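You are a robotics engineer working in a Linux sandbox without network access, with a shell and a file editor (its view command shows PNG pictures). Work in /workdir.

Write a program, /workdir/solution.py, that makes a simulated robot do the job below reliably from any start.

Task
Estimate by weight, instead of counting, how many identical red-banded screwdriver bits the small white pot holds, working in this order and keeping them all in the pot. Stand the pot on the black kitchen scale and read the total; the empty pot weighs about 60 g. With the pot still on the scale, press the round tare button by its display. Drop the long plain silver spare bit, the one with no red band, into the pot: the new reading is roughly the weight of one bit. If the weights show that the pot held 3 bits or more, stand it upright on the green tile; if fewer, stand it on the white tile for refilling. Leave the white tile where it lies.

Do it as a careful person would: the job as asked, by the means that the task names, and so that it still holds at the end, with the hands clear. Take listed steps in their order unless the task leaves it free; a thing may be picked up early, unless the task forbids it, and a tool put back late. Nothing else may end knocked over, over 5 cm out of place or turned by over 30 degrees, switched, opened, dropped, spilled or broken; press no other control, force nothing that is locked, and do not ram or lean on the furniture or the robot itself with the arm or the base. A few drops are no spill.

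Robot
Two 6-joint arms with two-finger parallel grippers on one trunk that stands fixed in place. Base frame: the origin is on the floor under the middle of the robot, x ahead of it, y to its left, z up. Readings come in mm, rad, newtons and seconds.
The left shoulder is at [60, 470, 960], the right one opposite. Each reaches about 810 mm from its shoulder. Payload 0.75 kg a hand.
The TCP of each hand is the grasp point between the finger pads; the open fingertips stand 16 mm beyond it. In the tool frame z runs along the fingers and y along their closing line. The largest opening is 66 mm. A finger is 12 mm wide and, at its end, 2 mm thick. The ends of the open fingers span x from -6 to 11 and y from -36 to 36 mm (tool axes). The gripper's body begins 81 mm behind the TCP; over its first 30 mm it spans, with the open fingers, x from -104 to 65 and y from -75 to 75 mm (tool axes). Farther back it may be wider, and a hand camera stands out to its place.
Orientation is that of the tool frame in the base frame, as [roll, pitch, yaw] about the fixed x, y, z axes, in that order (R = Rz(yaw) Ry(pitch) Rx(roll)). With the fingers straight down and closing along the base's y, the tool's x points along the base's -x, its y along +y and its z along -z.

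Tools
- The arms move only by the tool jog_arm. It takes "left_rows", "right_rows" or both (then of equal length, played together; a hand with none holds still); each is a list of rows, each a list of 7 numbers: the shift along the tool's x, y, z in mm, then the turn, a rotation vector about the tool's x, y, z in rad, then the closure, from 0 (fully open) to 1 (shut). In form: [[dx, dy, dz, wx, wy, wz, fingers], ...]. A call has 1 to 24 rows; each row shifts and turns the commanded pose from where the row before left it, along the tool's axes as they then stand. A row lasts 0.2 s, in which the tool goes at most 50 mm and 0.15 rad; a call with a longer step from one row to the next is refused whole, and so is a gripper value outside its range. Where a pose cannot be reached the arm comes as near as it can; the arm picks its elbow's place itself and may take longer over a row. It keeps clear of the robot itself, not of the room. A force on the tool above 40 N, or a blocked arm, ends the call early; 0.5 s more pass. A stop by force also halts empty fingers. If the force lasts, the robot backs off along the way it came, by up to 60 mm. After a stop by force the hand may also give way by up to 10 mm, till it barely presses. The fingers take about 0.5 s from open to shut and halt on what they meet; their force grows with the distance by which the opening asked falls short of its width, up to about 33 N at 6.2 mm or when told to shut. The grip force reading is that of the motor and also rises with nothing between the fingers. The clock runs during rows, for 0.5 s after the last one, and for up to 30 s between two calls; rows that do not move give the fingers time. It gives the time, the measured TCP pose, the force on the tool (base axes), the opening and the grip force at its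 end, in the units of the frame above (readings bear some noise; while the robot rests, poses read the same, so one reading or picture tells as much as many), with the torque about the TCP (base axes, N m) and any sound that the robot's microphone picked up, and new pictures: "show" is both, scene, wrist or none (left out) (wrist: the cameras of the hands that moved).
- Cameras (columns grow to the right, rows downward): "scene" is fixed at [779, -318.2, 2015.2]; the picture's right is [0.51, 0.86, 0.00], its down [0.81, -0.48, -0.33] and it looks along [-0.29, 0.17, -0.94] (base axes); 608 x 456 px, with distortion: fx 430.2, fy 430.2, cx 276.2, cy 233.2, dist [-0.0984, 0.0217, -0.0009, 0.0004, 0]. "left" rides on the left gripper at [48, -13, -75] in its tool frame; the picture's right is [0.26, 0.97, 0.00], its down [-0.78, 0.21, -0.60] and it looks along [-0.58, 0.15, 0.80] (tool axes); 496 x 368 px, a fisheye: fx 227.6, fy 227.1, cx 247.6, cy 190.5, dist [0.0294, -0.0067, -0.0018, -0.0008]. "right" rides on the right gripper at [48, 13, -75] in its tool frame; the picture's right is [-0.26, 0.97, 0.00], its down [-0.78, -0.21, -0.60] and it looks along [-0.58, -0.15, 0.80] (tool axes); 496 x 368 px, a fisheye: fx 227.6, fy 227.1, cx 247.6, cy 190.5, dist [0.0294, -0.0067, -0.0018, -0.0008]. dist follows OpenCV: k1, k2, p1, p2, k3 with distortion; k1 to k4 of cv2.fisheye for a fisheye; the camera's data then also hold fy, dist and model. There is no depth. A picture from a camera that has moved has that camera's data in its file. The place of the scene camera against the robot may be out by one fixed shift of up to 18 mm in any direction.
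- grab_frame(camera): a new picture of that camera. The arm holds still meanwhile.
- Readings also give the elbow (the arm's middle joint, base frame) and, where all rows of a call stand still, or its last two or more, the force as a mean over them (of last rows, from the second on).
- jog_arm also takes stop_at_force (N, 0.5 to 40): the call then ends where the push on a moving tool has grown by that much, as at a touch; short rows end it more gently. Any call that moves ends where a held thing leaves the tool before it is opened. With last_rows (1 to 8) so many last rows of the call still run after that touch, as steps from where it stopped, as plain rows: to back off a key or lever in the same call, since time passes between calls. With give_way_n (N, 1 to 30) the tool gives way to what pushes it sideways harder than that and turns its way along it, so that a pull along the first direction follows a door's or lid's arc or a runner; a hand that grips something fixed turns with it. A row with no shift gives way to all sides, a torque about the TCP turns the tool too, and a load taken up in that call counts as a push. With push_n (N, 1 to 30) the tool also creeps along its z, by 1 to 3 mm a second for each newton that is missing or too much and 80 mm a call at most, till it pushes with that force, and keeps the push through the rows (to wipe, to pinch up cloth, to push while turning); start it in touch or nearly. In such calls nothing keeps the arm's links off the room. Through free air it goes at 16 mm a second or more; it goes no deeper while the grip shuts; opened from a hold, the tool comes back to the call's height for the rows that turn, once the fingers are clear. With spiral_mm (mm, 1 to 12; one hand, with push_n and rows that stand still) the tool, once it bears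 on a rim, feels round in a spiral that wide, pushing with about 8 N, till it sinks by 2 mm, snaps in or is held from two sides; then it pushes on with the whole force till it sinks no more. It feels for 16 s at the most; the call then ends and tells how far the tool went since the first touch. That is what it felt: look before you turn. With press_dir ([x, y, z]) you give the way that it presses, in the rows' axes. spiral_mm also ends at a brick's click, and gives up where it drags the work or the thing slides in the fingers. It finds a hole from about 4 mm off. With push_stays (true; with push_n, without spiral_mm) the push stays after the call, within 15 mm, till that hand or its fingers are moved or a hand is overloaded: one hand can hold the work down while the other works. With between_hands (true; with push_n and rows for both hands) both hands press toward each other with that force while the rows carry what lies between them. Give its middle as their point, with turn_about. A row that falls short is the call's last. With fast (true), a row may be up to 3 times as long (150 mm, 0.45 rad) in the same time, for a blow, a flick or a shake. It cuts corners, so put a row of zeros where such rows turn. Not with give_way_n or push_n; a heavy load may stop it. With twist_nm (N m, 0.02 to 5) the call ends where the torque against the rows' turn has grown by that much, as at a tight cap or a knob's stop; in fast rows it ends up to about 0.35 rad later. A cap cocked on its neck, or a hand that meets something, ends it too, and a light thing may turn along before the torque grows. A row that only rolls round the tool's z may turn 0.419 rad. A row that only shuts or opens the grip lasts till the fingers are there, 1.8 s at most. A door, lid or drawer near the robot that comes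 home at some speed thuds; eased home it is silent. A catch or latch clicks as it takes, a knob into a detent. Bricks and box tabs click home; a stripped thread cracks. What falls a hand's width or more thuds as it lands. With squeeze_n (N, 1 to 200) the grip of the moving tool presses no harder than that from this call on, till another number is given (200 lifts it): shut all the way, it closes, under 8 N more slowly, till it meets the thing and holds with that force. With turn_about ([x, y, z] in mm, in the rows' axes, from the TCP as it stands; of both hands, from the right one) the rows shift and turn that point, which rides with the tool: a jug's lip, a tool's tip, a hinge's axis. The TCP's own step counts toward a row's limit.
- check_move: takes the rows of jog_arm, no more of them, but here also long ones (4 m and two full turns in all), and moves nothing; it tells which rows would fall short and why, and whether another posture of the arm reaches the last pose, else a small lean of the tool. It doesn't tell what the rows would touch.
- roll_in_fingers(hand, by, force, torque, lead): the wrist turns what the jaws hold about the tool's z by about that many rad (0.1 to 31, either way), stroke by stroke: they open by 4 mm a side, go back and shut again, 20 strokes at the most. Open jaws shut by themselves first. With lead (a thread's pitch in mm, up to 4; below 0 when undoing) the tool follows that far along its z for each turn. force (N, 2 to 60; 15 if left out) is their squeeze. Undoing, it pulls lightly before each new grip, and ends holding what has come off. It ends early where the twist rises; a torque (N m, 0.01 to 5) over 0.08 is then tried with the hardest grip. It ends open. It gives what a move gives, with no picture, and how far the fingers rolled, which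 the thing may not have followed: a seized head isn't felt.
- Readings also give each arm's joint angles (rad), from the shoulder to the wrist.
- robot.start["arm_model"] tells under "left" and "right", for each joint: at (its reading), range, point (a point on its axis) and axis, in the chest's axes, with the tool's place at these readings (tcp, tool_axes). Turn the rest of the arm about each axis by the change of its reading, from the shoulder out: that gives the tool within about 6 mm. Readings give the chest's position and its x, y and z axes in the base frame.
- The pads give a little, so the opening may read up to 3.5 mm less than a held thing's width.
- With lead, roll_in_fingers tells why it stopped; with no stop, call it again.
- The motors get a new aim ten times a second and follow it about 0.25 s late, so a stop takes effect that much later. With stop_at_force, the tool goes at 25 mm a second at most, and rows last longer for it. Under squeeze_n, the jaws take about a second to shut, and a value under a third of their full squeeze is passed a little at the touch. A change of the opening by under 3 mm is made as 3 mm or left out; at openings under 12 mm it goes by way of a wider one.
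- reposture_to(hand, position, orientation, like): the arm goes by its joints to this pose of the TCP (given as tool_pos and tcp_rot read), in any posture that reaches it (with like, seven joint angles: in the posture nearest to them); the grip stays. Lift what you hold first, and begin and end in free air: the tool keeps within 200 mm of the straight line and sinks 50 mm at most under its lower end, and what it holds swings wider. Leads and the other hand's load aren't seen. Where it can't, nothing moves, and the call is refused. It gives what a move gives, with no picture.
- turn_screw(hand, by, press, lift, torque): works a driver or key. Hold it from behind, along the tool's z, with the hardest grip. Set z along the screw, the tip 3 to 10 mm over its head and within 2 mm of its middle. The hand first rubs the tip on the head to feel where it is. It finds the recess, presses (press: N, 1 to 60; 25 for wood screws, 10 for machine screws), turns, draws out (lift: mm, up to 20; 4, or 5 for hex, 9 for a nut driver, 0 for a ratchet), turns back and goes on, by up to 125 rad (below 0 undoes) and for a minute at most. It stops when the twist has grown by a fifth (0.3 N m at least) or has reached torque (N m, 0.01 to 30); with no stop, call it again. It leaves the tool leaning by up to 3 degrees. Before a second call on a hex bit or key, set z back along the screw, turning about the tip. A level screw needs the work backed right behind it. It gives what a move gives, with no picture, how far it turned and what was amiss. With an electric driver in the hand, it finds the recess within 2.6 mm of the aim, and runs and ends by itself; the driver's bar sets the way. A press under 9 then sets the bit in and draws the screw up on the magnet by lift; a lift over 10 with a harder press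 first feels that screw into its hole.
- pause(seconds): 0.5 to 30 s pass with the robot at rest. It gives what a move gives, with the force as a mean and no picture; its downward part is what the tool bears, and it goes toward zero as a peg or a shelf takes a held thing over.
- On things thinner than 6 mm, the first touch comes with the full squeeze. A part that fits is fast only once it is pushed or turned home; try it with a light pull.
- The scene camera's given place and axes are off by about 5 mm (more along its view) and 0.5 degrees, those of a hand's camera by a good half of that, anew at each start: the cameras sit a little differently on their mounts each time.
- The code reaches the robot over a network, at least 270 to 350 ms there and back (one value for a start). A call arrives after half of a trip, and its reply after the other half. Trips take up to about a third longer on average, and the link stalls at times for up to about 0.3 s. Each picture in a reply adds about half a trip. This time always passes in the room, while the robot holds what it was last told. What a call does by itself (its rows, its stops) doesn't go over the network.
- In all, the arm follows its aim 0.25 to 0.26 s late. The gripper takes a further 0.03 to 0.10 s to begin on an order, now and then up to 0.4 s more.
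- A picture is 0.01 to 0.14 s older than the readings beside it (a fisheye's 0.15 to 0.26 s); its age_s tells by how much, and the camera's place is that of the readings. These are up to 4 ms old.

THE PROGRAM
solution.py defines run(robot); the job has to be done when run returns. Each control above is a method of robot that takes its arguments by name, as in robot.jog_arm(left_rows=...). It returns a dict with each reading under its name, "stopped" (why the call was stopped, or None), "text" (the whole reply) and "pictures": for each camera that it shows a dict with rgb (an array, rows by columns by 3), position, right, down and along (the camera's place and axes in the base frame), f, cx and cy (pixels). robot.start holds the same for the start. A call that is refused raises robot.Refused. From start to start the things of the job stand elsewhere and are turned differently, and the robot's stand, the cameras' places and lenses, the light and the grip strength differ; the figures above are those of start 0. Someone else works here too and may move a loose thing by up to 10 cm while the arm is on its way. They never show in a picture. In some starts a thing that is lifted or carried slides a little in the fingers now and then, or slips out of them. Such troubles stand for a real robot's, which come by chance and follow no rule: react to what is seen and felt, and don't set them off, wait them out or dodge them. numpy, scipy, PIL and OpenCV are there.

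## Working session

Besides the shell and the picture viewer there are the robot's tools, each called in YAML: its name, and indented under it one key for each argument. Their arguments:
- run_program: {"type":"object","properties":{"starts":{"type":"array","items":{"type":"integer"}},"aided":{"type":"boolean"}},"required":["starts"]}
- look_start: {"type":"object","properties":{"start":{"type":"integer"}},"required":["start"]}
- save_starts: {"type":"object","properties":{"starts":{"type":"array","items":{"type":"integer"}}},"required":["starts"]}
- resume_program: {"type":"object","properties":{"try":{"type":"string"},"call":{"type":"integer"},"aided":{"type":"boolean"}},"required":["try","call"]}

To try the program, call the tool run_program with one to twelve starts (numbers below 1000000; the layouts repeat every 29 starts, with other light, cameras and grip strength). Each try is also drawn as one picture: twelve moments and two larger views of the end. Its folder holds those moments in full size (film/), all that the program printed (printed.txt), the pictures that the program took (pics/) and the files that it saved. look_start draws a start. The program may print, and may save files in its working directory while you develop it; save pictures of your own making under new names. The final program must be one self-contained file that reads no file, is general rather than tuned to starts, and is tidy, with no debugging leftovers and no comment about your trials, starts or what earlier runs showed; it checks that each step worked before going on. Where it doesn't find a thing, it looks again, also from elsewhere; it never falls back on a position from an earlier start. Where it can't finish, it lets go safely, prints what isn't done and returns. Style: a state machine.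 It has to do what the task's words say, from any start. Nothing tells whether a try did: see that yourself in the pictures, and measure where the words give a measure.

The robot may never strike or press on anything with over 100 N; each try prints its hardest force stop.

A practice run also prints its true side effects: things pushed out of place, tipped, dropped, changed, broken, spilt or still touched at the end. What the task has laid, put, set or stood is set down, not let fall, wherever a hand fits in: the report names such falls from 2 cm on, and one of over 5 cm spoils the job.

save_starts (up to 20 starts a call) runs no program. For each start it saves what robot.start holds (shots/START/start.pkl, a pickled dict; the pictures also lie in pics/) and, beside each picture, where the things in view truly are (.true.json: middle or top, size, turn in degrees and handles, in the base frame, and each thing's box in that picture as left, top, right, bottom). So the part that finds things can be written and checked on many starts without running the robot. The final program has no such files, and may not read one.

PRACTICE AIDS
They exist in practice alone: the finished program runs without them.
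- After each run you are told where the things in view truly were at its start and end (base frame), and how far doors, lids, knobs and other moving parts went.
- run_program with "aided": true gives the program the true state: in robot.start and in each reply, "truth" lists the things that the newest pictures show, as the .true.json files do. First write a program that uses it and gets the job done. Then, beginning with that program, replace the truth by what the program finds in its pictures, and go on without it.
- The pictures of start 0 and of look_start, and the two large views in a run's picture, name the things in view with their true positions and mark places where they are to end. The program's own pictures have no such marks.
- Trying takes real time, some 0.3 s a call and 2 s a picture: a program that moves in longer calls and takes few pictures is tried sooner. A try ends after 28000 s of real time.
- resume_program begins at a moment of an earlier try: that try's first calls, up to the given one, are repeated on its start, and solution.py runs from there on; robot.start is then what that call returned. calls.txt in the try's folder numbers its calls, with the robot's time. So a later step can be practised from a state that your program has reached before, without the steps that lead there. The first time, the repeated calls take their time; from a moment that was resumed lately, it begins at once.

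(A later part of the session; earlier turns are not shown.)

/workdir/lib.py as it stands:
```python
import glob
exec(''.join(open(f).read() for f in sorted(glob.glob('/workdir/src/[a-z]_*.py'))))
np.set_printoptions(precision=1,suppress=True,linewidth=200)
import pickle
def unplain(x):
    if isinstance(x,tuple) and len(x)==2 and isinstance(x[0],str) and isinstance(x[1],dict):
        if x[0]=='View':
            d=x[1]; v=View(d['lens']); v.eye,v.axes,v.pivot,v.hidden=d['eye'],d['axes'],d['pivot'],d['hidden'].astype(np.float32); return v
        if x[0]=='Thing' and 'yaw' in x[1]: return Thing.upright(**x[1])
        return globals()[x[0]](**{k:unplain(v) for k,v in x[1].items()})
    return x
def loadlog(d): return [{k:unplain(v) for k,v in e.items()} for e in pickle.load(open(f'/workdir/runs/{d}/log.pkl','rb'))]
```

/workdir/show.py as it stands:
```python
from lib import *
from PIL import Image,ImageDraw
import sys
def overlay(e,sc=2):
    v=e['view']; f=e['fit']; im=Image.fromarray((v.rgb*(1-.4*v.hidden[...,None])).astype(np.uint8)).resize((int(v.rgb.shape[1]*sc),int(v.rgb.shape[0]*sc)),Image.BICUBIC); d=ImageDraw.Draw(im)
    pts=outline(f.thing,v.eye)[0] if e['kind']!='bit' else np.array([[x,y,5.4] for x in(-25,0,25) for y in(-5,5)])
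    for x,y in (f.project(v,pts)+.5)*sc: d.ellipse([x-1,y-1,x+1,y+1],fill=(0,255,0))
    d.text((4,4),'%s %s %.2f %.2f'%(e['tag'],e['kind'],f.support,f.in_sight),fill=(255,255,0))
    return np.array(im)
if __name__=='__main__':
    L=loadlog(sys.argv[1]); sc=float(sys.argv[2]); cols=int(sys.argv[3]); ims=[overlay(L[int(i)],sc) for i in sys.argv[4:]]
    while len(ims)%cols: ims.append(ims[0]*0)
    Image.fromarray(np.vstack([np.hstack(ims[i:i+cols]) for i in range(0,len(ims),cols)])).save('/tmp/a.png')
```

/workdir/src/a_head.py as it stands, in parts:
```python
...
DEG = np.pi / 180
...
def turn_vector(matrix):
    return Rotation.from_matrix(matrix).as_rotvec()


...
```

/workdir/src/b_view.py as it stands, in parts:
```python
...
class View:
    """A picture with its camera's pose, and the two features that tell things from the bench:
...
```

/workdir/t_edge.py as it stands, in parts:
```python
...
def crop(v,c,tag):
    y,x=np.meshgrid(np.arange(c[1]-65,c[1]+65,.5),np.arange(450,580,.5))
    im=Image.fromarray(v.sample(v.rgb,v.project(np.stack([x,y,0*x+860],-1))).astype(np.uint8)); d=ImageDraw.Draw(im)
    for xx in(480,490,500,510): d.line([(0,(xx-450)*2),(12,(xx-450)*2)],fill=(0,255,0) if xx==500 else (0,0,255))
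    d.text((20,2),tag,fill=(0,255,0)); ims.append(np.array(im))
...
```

```bash
cd /workdir && grep -B16 -m1 "missed" runs/013_start0/detail.txt | cut -c1-170; echo; grep -B44 -m1 "cannot reach" runs/013_start0/detail.txt | cut -c1-170; echo;  grep -B7 -A6 -m1 "not where" runs/013_start7/detail.txt | cut -c1-170;  grep -B5 -A4 -m1 "not where" runs/013_start8/detail.txt | cut -c1-170
```

```text
  FIT 24 read_scale scale sup 0.99 0.51 step [ 0.9  0.5 -3.8] cam [-0.2  0.2  0. ] true [ 3.   6.  -5.4] tilt 0
  OCR 0.96 3.58 0
      #76 l move [593.9 224.9 990. ] err [-0.6 -1.9  5.3] el 0.79 tilt 19 F 10 w 66.1
      #77 l move [ 300.2  540.  1120.2] err [ 0.7 -0.6  2.6] el 1.70 tilt 0 F 15 w 66.1
      #78 r move [ 520.  -207.4  950.7] err [-0.2 -4.9 -2.4] el 1.22 tilt 10 F 8 w 66.1
  FIT 25 grip_bit bit sup 0.43 0.97 step [ 11.2 -15.    0. ] cam [0. 0. 0.] true [2.6 0.4 1. ] tilt 1
      #80 r move [ 533.6 -216.9  951. ] err [0.9 1.2 2.7] el 0.86 tilt 0 F 33 w 66.1
  FIT 26 grip_bit bit sup 0.41 0.95 step [2.2 0.  0. ] cam [0. 0. 0.] true [4.9 0.4 1. ] tilt 1
      #82 r move [ 535.9 -216.9  911. ] err [-1.6  0.9 -5.6] el 0.99 tilt 0 F 9 w 66.1
  FIT 27 grip_bit bit sup 0.38 0.93 step [-1.2 -0.5  0. ] cam [0. 0. 0.] true [ 3.6 -0.1  1. ] tilt 1
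      #85 r move [ 534.6 -217.4  886. ] err [-1.5  1.2 -1.9] el 1.03 tilt 1 F 9 w 21.7
      #86 r lower_to_touch [ 534.6 -217.4  879. ] err [-0.8  1.8  1.1] el 1.04 tilt 0 F 22 w 21.7
      #87 r lower_to_touch [ 534.6 -217.4  876. ] err [-0.   2.2  4.1] el 1.04 tilt 0 F 24 w 21.7
      #88 r lower_to_touch [ 534.6 -217.4  873. ] err [0.9 0.9 2.7] el 1.05 tilt 0 F 20 w 21.0
      #89 r lower_to_touch [ 534.6 -217.4  870. ] err [1.2 1.  5.6] el 1.05 tilt 0 F 23 w 20.6
      #90 r lower_to_touch [ 534.6 -217.4  867. ] err [1.2 1.  8.6] el 1.05 tilt 1 F 23 w 20.6
[162] Setback while trying to drop the spare bit into the pot: the fingers missed the bit.

      #95 r move [ 300.2 -540.  1120.2] err [ 2.1  0.6 -0.4] el 1.71 tilt 0 F 15 w 66.1
  SEARCH 28 scene bit [ 539.8 -196.8  860. ] [ 548. -212.  858.]
      #97 r move [ 537.2 -199.6  950.7] err [ 0.3  1.5 -4.3] el 1.06 tilt 10 F 10 w 66.1
  FIT 29 grip_bit bit sup 0.42 0.95 step [ 10.5 -15.    0. ] cam [0. 0. 0.] true [2.2 0.2 2. ] tilt 60
      #99 r move [ 551.2 -215.8  951. ] err [-0.2  1.8  0. ] el 0.75 tilt 5 F 36 w 66.1
  FIT 30 grip_bit bit sup 0.56 0.95 step [ 2.2 -2.2  0. ] cam [0. 0. 0.] true [ 4.5 -2.   2. ] tilt 60
      #101 r move [ 552.6 -214.6  911.1] err [-0.2  0.2 -7.3] el 0.85 tilt 5 F 17 w 66.1
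  FIT 31 grip_bit bit sup 0.38 0.92 step [-2.   1.8  0. ] cam [0. 0. 0.] true [ 2.5 -0.2  2. ] tilt 60
      #104 r move [ 550.  -209.9  886.3] err [-1.1  0.9 -0.7] el 0.92 tilt 5 F 23 w 22.0
      #105 r lower_to_touch [ 550.  -209.9  879.3] err [-0.3  0.3  3.1] el 0.93 tilt 5 F 28 w 22.0
      #106 r lower_to_touch [ 550.  -209.9  876.3] err [-1.7 -0.7 -2. ] el 0.95 tilt 5 F 22 w 21.7
      #107 r lower_to_touch [ 550.  -209.9  873.3] err [0.8 0.4 1.2] el 0.95 tilt 5 F 27 w 22.0
      #108 r lower_to_touch [ 550.  -209.9  870.3] err [0.8 0.4 3.9] el 0.96 tilt 5 F 29 w 22.0
      #109 r lower_to_touch [ 550.  -209.9  867.3] err [0.8 0.4 6.9] el 0.96 tilt 5 F 19 w 22.0
      #112 r move [ 549.4 -209.7  902.3] err [ 2.3 -0.3  4. ] el 0.92 tilt 6 F 10 w 5.2
      #115 r move [546.1 -54.  903. ] err [0.9 2.8 1.5] el 0.88 tilt 26 F 14 w 5.2
      #116 r move [546.1 -54.  885. ] err [-1.4 -0.4 -5.1] el 0.93 tilt 25 F 7 w 5.2
      #117 r lower_to_touch [546.1 -54.  878. ] err [-1.1 -0.6 -2.7] el 0.94 tilt 25 F 16 w 5.2
      #118 r lower_to_touch [546.1 -54.  875. ] err [-0.3  0.2 -0. ] el 0.95 tilt 26 F 25 w 5.2
      #119 r lower_to_touch [546.1 -54.  872. ] err [0.1 0.7 3. ] el 0.95 tilt 26 F 17 w 5.2
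      #120 r lower_to_touch [546.1 -54.  869. ] err [1.1 2.  6.1] el 0.95 tilt 26 F 23 w 5.2
      #123 r move [538.3 -61.2 903.8] err [-2.8 -0.6 -1.3] el 1.03 tilt 26 F 27 w 15.0
      #125 r move [505.1 -93.6 990. ] err [-2.6 -0.3 -1.8] el 1.14 tilt 26 F 18 w 29.0
      #126 r move [ 300.2 -540.  1120.2] err [ 0.2 -1.4  0.3] el 1.72 tilt 0 F 14 w 66.1
      #127 l move [507.9 -26.5 939.1] err [-0.1  0.7  0.4] el 0.78 tilt 37 F 32 w 66.1
  FIT 32 grip_bit bit sup 0.42 0.99 step [8.2 8.2 0. ] cam [0. 0. 0.] true [ 1.2 14.2  2. ] tilt 60
      #129 l move [507.  -12.1 932.2] err [-1.3  1.1 -2.7] el 1.01 tilt 40 F 25 w 66.1
  FIT 33 grip_bit bit sup 0.49 1.00 step [-1.5  3.8  0. ] cam [0. 0. 0.] true [-0.2 18.   2. ] tilt 60
      #131 l move [527.8 -21.2 901.5] err [-0.3 -1.  -0.9] el 0.87 tilt 40 F 26 w 66.1
  FIT 34 grip_bit bit sup 0.45 0.95 step [-2.  -0.5  0. ] cam [0. 0. 0.] true [-2.2 17.5  2. ] tilt 60
      #134 l move [545.4 -32.8 884.7] err [ 0.1 -1.2  0.6] el 0.69 tilt 40 F 32 w 22.0
      #135 l lower_to_touch [545.3 -32.8 877.7] err [ 0.1  1.7 -5. ] el 0.70 tilt 40 F 23 w 22.0
      #136 l lower_to_touch [545.4 -32.8 874.7] err [-0.4  2.8 -2.1] el 0.72 tilt 40 F 39 w 22.0
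      #137 l lower_to_touch [545.3 -32.8 871.7] err [-1.5 -2.   1.7] el 0.71 tilt 40 F 24 w 22.0
      #138 l lower_to_touch [545.3 -32.8 868.7] err [ 0.6 -1.8  3.9] el 0.71 tilt 41 F 35 w 22.0
      #139 l lower_to_touch [545.3 -32.8 865.7] err [ 0.8 -1.6  6.8] el 0.71 tilt 41 F 12 w 22.0
      #142 l move [546.9 -34.7 932.1] err [ 0.9 -2.1  1.1] el 0.55 tilt 42 F 9 w 5.2
      #143 l move [546.9 -34.7 900.1] err [ 1.2  2.1 -3.6] el 0.66 tilt 41 F 11 w 5.2
      #144 l move [546.9 -34.7 882.1] err [-0.6  0.7 -2.2] el 0.70 tilt 41 F 10 w 5.2
      #145 l lower_to_touch [546.9 -34.7 875.1] err [-0.7  0.3 -1. ] el 0.71 tilt 41 F 9 w 5.2
      #146 l lower_to_touch [546.9 -34.7 872.1] err [-0.4  0.4  0.3] el 0.72 tilt 41 F 11 w 5.2
      #147 l lower_to_touch [546.9 -34.7 869.1] err [-0.  -0.1  3.2] el 0.72 tilt 41 F 9 w 5.2
      #148 l lower_to_touch [546.9 -34.7 866.1] err [ 0.7 -0.7  5.9] el 0.72 tilt 42 F 8 w 5.2
      #151 l move [529.7 -25.4 894.4] err [-0.4 -0.4 -0.5] el 0.87 tilt 41 F 35 w 15.4
[282] Setback while trying to drop the spare bit into the pot: the left arm cannot reach there.

  FIT 39 grip_bit bit sup 0.56 0.97 step [ 2.2 -7.5  0. ] cam [0. 0. 0.] true [ 0.5 -5.2  1. ] tilt 1
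      #195 r move [516.7 -77.4 990. ] err [ 0.7 -0.4  1.3] el 0.92 tilt 25 F 27 w 65.9
      #196 r move [ 300.  -539.8 1120. ] err [-1.6  3.   0.5] el 1.71 tilt 0 F 14 w 65.9
      #197 l move [503.2 -21.6 927. ] err [ 2.5  1.3 -3. ] el 1.11 tilt 45 F 24 w 65.9
  FIT 40 grip_bit bit sup 0.58 1.00 step [0.  4.5 0. ] cam [0. 0. 0.] true [ 0.5 -0.8  1. ] tilt 1
      #199 l move [527.2 -32.1 898.7] err [ 0.7  0.8 -1.1] el 0.98 tilt 45 F 24 w 65.9
  FIT 41 grip_bit bit sup 0.00 0.94 step [-9.5  1.8  0. ] cam [0. 0. 0.] true [ 11. -55.   1.] tilt 1
[425] Setback while trying to drop the spare bit into the pot: the bit is not where it was expected.
      #201 l move [449.7  17.5 990. ] err [ 2.4  0.5 -0.4] el 1.40 tilt 45 F 21 w 65.9
      #202 l move [ 300.   540.2 1120. ] err [-1.   0.6 -1.4] el 1.71 tilt 0 F 13 w 65.9
  SEARCH 42 scene bit [534.5   8.8 860. ] [535.   7. 859.]
      #204 l move [506.1  22.7 945.1] err [ 1.3  2.  -0.9] el 0.86 tilt 28 F 28 w 65.9
  FIT 43 grip_bit bit sup 0.43 0.96 step [ 2.2 -1.5  0. ] cam [0. 0. 0.] true [1.8 0.2 1. ] tilt 1
  FIT 44 refresh scale sup 0.99 0.74 step [ 2.   0.8 -0.6] cam [-0.   0.3  0.1] true [ 1.3  1.3 -2.9] tilt 0
  FIT 19 refresh white tile sup 1.00 0.58 step [ 1.2 -0.1  0.3] cam [-0.2 -0.  -0.3] true [-2.   3.1  1. ] tilt 0
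      #58 r move [ 513.3 -308.8  951. ] err [ 1.2 -0.2  0.9] el 1.31 tilt 0 F 9 w 65.9
  FIT 20 grip_bit bit sup 0.36 0.97 step [ 0.  -2.2  0. ] cam [0. 0. 0.] true [-0.7  0.1  1. ] tilt 1
      #60 r move [ 513.3 -311.1  911. ] err [ 0.9  0.4 -0.2] el 1.39 tilt 0 F 7 w 65.9
  FIT 21 grip_bit bit sup -0.02 0.93 step [9.2 0.2 0. ] cam [0. 0. 0.] true [-56.5  11.4   1. ] tilt 1
[124] Setback while trying to drop the spare bit into the pot: the bit is not where it was expected.
      #62 r move [ 514.1 -311.2  990. ] err [2.3 0.6 0.7] el 1.20 tilt 1 F 10 w 65.9
      #63 r move [ 300.1 -540.  1119.9] err [-1.  -0.3  0.2] el 1.73 tilt 0 F 15 w 65.9
  SEARCH 22 scene bit [ 573.5 -315.2  860. ] [ 577. -319.  859.]
      #65 r move [ 570.4 -317.4  950.7] err [ 0.4  0.4 -0.3] el 1.20 tilt 10 F 10 w 65.9
```

```bash
cd /workdir && cat > t4.py <<'E'
from show import *
L=loadlog(sys.argv[1]); ims=[]
for i in sys.argv[2:]:
    e=L[int(i)]; v=e['view']; sc=2
    im=Image.fromarray(overlay(e,sc)); d=ImageDraw.Draw(im)
    lens=View(v.lens)
    # tool axes from camera axes
    right=v.lens['right']
    print(e['kind'],e['fit'].thing.place,'pivot',v.pivot,'eye',v.eye,'lens eye',lens.eye, 'turn',turn_vector(v.axes.T@lens.axes)/DEG)
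    ims.append(np.array(im))
Image.fromarray(np.hstack(ims)).save('/tmp/a.png')
E
python t4.py 013_start0 27 31; grep -n "" runs/013_start0/calls.txt | sed -n '82,95p' | tr '\n' ';'
```

```text
bit [ 535.6 -221.1  860. ] pivot [ 534.3 -216.   905.4] eye [ 534.5 -267.5  979.5] lens eye [ 535.3 -259.8  982.7] turn [ 4.   1.5 -4.2]
bit [ 550.5 -212.2  860. ] pivot [ 552.4 -214.4  903.8] eye [ 552.9 -271.7  973.8] lens eye [ 553.9 -264.3  977.6] turn [ 3.9  1.6 -4. ]
82:82 147.2 s jog_arm;83:83 147.5 s grab_frame;84:84 149.7 s jog_arm;85:85 151.4 s jog_arm;86:86 152.8 s jog_arm;87:87 154.2 s jog_arm;88:88 155.7 s jog_arm;89:89 157.1 s jog_arm;90:90 158.5 s jog_arm;91:91 160.0 s jog_arm;92:92 161.6 s jog_arm;93:93 163.6 s jog_arm;94:94 166.5 s jog_arm;95:95 171.1 s jog_arm;
```

View /tmp/a.png

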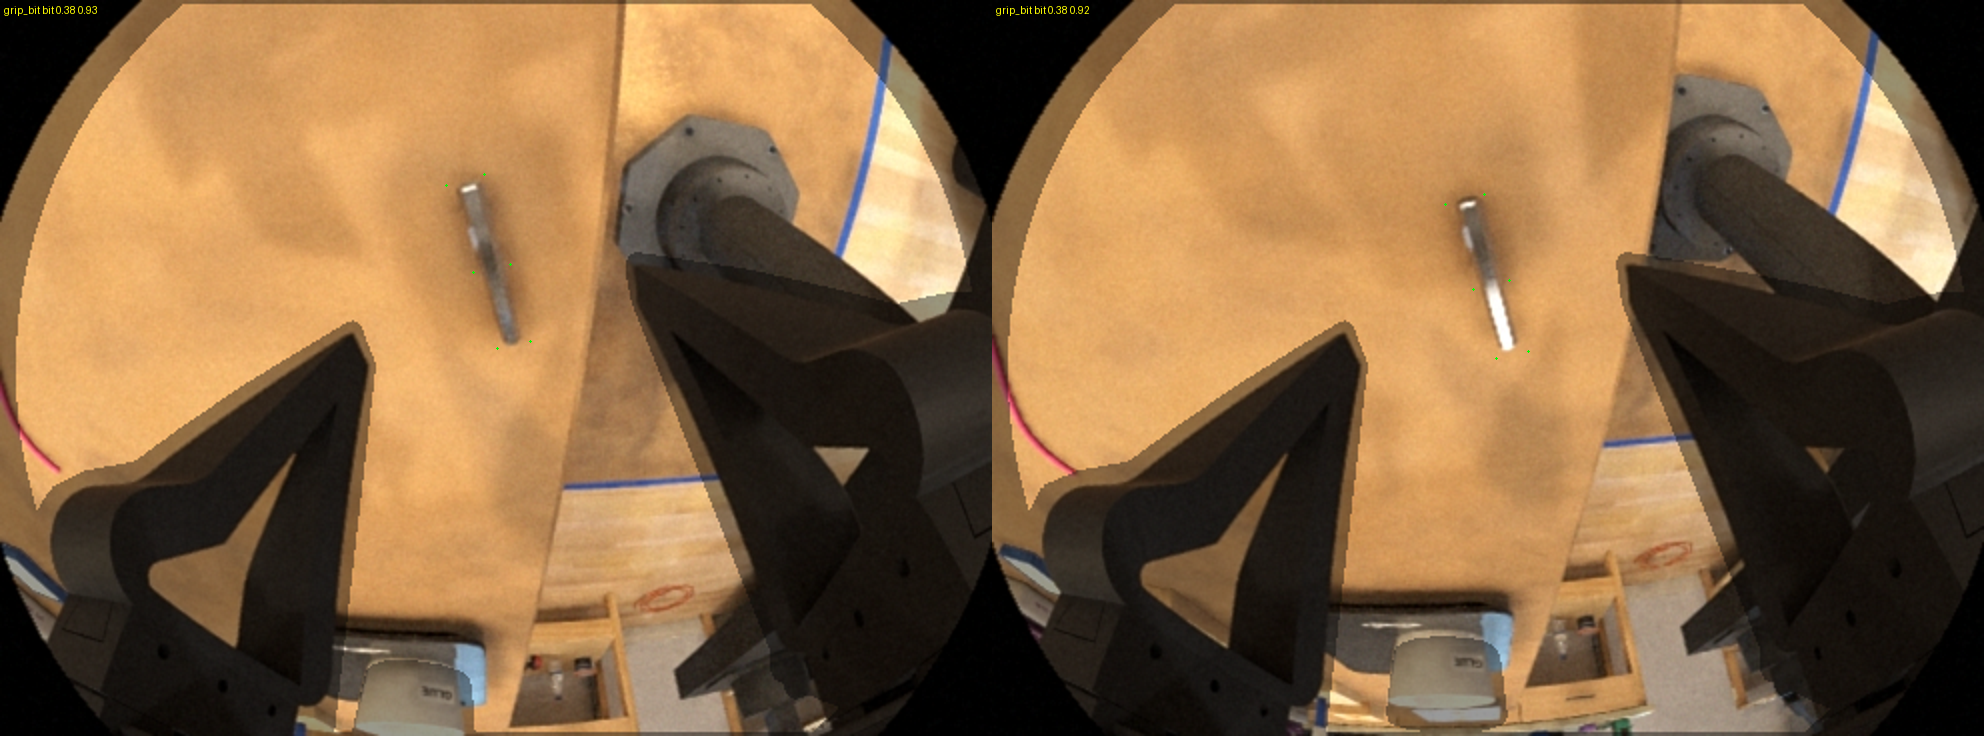

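```bash
cd /workdir && cat > solution.py <<'E'
def run(robot):
    s=robot.start
    print({k:s[k] for k in s if k.startswith('right') and 'joint' not in k})
    r=robot.grab_frame(camera='right')
    print([(t['name'],t['centre'],t['yaw'],t.get('tilt')) for t in r.get('truth',[]) if 'long' in t['name']])
E
```

```text
(no output)
```

resume_program:
  try: "013_start0"
  call: 87
  aided: true

```text
start 0: the program ran to its end; ended at 155 s after 1 calls; force stops 0; side effects: none; picture: runs/014_start0/film.png
truly, at the start (base frame, mm): glue pot middle [608.0, -70.0, 885.0], turned -51.0 degrees; kitchen scale pan top [620.0, 115.0, 878.0], turned 180.0 degrees; kitchen scale tare button middle [565.0, 219.0, 879.0], slid to -0.0 (shut 0.0, open 2.0); long driver bit middle [532.0, -221.0, 863.0], turned 104.0 degrees; green subway tile middle [632.0, 408.0, 864.0], turned 65.0 degrees; white subway tile middle [624.0, -375.0, 864.0], turned -8.0 degrees; kitchen scale middle [620.0, 133.0, 869.0], turned 180.0 degrees; driver bit middle [597.0, -73.0, 873.0], turned -51.0 degrees; driver bit middle [605.0, -66.0, 873.0], turned -51.0 degrees; driver bit middle [614.0, -60.0, 873.0], turned -51.0 degrees
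truly, at the end (base frame, mm): glue pot middle [592.0, 93.0, 903.0], turned -36.0 degrees; kitchen scale pan top [620.0, 115.0, 878.0], turned 180.0 degrees; kitchen scale tare button middle [565.0, 219.0, 879.0], slid to -0.0 (shut 0.0, open 2.0); long driver bit middle [532.0, -221.0, 863.0], turned 104.0 degrees; green subway tile middle [632.0, 408.0, 864.0], turned 65.0 degrees; white subway tile middle [624.0, -375.0, 864.0], turned -8.0 degrees; trim bench right drawer middle [681.0, -227.0, 719.0], slid to 0.0 (shut 0.0, open 360.0); pink string line middle [780.0, -259.0, 862.0]; driver bit middle [580.0, 81.0, 885.0], turned -36.0 degrees; driver bit middle [582.0, 88.0, 885.0], turned -36.0 degrees; driver bit middle [586.0, 95.0, 891.0], turned -32.0 degrees; driver bit middle [592.0, 104.0, 891.0], turned -33.0 degrees; kitchen scale middle [620.0, 133.0, 869.0], turned 180.0 degrees
truly, parts that move: kitchen scale tare button slides from 0 (shut) to 2 (open) mm: -0 at the start, -0 to 2 on the way, -0 at the end; trim bench middle drawer slides from 0 (shut) to 360 (open) mm: 0 at the start, 0 to 0 on the way, 0 at the end; trim bench right drawer slides from 0 (shut) to 360 (open) mm: 0 at the start, 0 to 0 on the way, 0 at the end
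{'right_tool_pos': [534.6, -215.2, 880.2], 'right_tcp_rot': [-3.135, -0.073, -1.232], 'right_contact_force': [20.7, 12.1, -0.5], 'right_mean force': [21.17, 12.82, -0.73], 'right_torque': [-0.21, 0.23, -0.04], 'right_width': 21.7, 'right_grasp_force': 0.1, 'right_elbow': [274.0, -348.0, 1141.0]}
[('long driver bit', [532.0, -221.0, 863.0], 104.0, 1)]
```

resume_program:
  try: "013_start0"
  call: 91
  aided: true

```text
start 0: the program ran to its end; ended at 161 s after 1 calls; force stops 0; side effects: none; picture: runs/015_start0/film.png
truly, at the start (base frame, mm): glue pot middle [608.0, -70.0, 885.0], turned -51.0 degrees; kitchen scale pan top [620.0, 115.0, 878.0], turned 180.0 degrees; kitchen scale tare button middle [565.0, 219.0, 879.0], slid to -0.0 (shut 0.0, open 2.0); long driver bit middle [532.0, -221.0, 863.0], turned 104.0 degrees; green subway tile middle [632.0, 408.0, 864.0], turned 65.0 degrees; white subway tile middle [624.0, -375.0, 864.0], turned -8.0 degrees; kitchen scale middle [620.0, 133.0, 869.0], turned 180.0 degrees; driver bit middle [597.0, -73.0, 873.0], turned -51.0 degrees; driver bit middle [605.0, -66.0, 873.0], turned -51.0 degrees; driver bit middle [614.0, -60.0, 873.0], turned -51.0 degrees
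truly, at the end (base frame, mm): glue pot middle [592.0, 93.0, 903.0], turned -36.0 degrees; kitchen scale pan top [620.0, 115.0, 878.0], turned 180.0 degrees; kitchen scale tare button middle [565.0, 219.0, 879.0], slid to -0.0 (shut 0.0, open 2.0); long driver bit middle [532.0, -221.0, 863.0], turned 104.0 degrees; green subway tile middle [632.0, 408.0, 864.0], turned 65.0 degrees; white subway tile middle [624.0, -375.0, 864.0], turned -8.0 degrees; trim bench right drawer middle [681.0, -227.0, 719.0], slid to 0.0 (shut 0.0, open 360.0); pink string line middle [780.0, -259.0, 862.0]; driver bit middle [580.0, 81.0, 885.0], turned -36.0 degrees; driver bit middle [582.0, 88.0, 885.0], turned -36.0 degrees; driver bit middle [586.0, 95.0, 891.0], turned -32.0 degrees; driver bit middle [592.0, 104.0, 891.0], turned -33.0 degrees; kitchen scale middle [620.0, 133.0, 869.0], turned 180.0 degrees
truly, parts that move: kitchen scale tare button slides from 0 (shut) to 2 (open) mm: -0 at the start, -0 to -0 on the way, -0 at the end; trim bench right drawer slides from 0 (shut) to 360 (open) mm: 0 at the start, 0 to 0 on the way, 0 at the end
{'right_tool_pos': [535.3, -216.3, 875.6], 'right_tcp_rot': [-3.131, -0.071, -1.232], 'right_contact_force': [-10.1, -6.4, 8.0], 'right_mean force': [-9.48, -5.45, 8.81], 'right_torque': [0.19, -0.29, 0.0], 'right_width': 21.0, 'right_grasp_force': 0.1, 'right_elbow': [274.0, -348.0, 1141.0]}
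[('long driver bit', [532.0, -221.0, 863.0], 104.0, 1)]
```

```bash
cd /workdir && ls runs/014_start0/pics runs/015_start0/pics | head; python - <<'E'
from PIL import Image
import glob
ims=[Image.open(sorted(glob.glob(f'runs/{r}_start0/pics/*right.png'))[-1]).crop((150,90,350,240)).resize((800,600),Image.BICUBIC) for r in('014','015')]
o=Image.new('RGB',(1600,600)); o.paste(ims[0],(0,0)); o.paste(ims[1],(800,0)); o.save('/tmp/a.png')
E
```

```text
runs/014_start0/pics:
108_right.json
108_right.png

runs/015_start0/pics:
113_right.json
113_right.png
```

View /tmp/a.png

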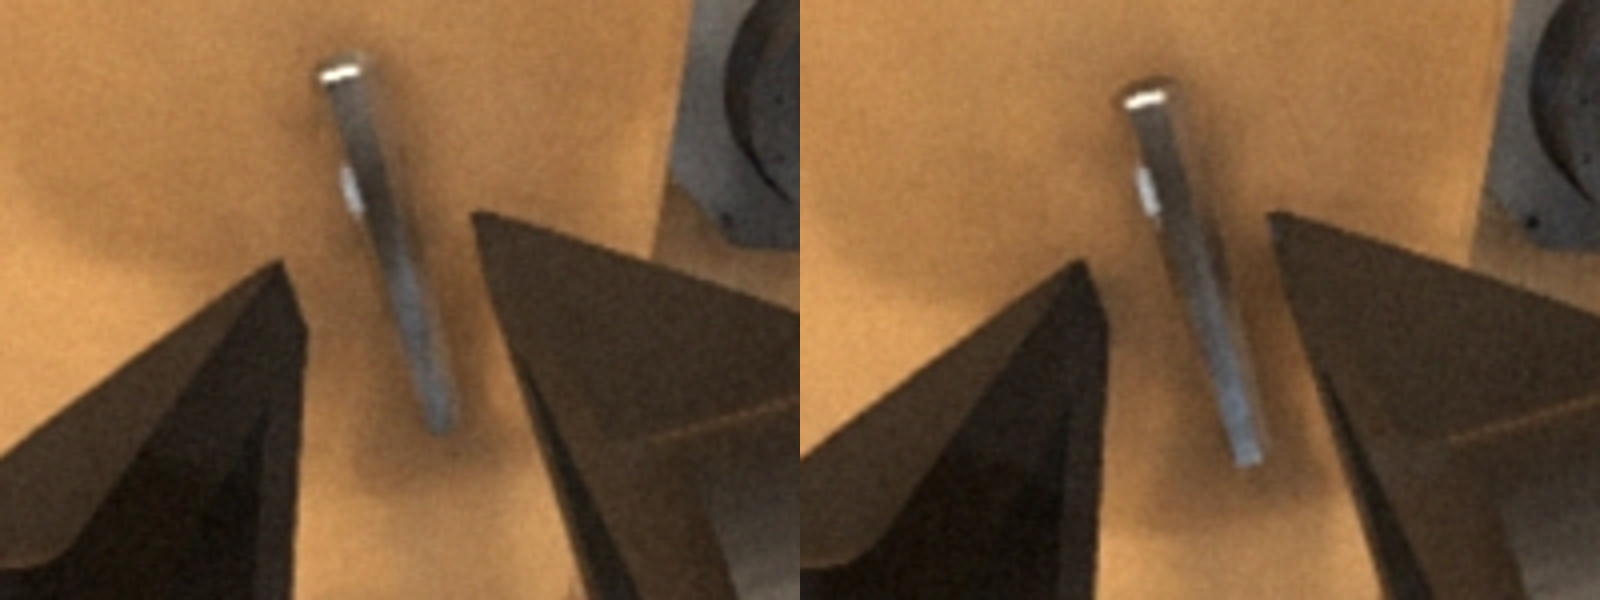

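resume_program:
  try: "013_start0"
  call: 92
  aided: true

```text
start 0: the program ran to its end; ended at 162 s after 1 calls; force stops 0; side effects: tin bit is still touched; picture: runs/016_start0/film.png
truly, at the start (base frame, mm): glue pot middle [608.0, -70.0, 885.0], turned -51.0 degrees; kitchen scale pan top [620.0, 115.0, 878.0], turned 180.0 degrees; kitchen scale tare button middle [565.0, 219.0, 879.0], slid to -0.0 (shut 0.0, open 2.0); long driver bit middle [532.0, -221.0, 863.0], turned 104.0 degrees; green subway tile middle [632.0, 408.0, 864.0], turned 65.0 degrees; white subway tile middle [624.0, -375.0, 864.0], turned -8.0 degrees; kitchen scale middle [620.0, 133.0, 869.0], turned 180.0 degrees; driver bit middle [597.0, -73.0, 873.0], turned -51.0 degrees; driver bit middle [605.0, -66.0, 873.0], turned -51.0 degrees; driver bit middle [614.0, -60.0, 873.0], turned -51.0 degrees
truly, at the end (base frame, mm): glue pot middle [592.0, 93.0, 903.0], turned -36.0 degrees; kitchen scale pan top [620.0, 115.0, 878.0], turned 180.0 degrees; kitchen scale tare button middle [565.0, 219.0, 879.0], slid to -0.0 (shut 0.0, open 2.0); long driver bit middle [539.0, -219.0, 863.0], turned 107.0 degrees; green subway tile middle [632.0, 408.0, 864.0], turned 65.0 degrees; white subway tile middle [624.0, -375.0, 864.0], turned -8.0 degrees; trim bench right drawer middle [681.0, -227.0, 719.0], slid to 0.0 (shut 0.0, open 360.0); pink string line middle [780.0, -259.0, 862.0]; driver bit middle [580.0, 81.0, 885.0], turned -36.0 degrees; driver bit middle [582.0, 88.0, 885.0], turned -36.0 degrees; driver bit middle [586.0, 95.0, 891.0], turned -32.0 degrees; driver bit middle [592.0, 104.0, 891.0], turned -33.0 degrees; kitchen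 scale middle [620.0, 133.0, 869.0], turned 180.0 degrees
truly, parts that move: kitchen scale tare button slides from 0 (shut) to 2 (open) mm: -0 at the start, -0 to -0 on the way, -0 at the end; trim bench right drawer slides from 0 (shut) to 360 (open) mm: 0 at the start, 0 to 0 on the way, 0 at the end
{'right_tool_pos': [537.0, -215.7, 877.8], 'right_tcp_rot': [-3.122, -0.071, -1.232], 'right_contact_force': [-11.8, -7.2, 6.6], 'right_mean force': [-11.78, -6.85, 6.48], 'right_torque': [0.25, -0.29, 0.07], 'right_width': 0.0, 'right_grasp_force': 27.8, 'right_elbow': [274.0, -348.0, 1141.0]}
[('long driver bit', [539.0, -219.0, 863.0], 107.0, 1)]
```

```bash
cd /workdir && python - <<'E'
from PIL import Image
import glob
ims=[Image.open(sorted(glob.glob(f'runs/{r}_start0/pics/*right.png'))[-1]).crop((150,90,350,240)).resize((600,450),Image.BICUBIC) for r in('016',)]
ims[0].save('/tmp/a.png')
E
```

```text
(no output)
```

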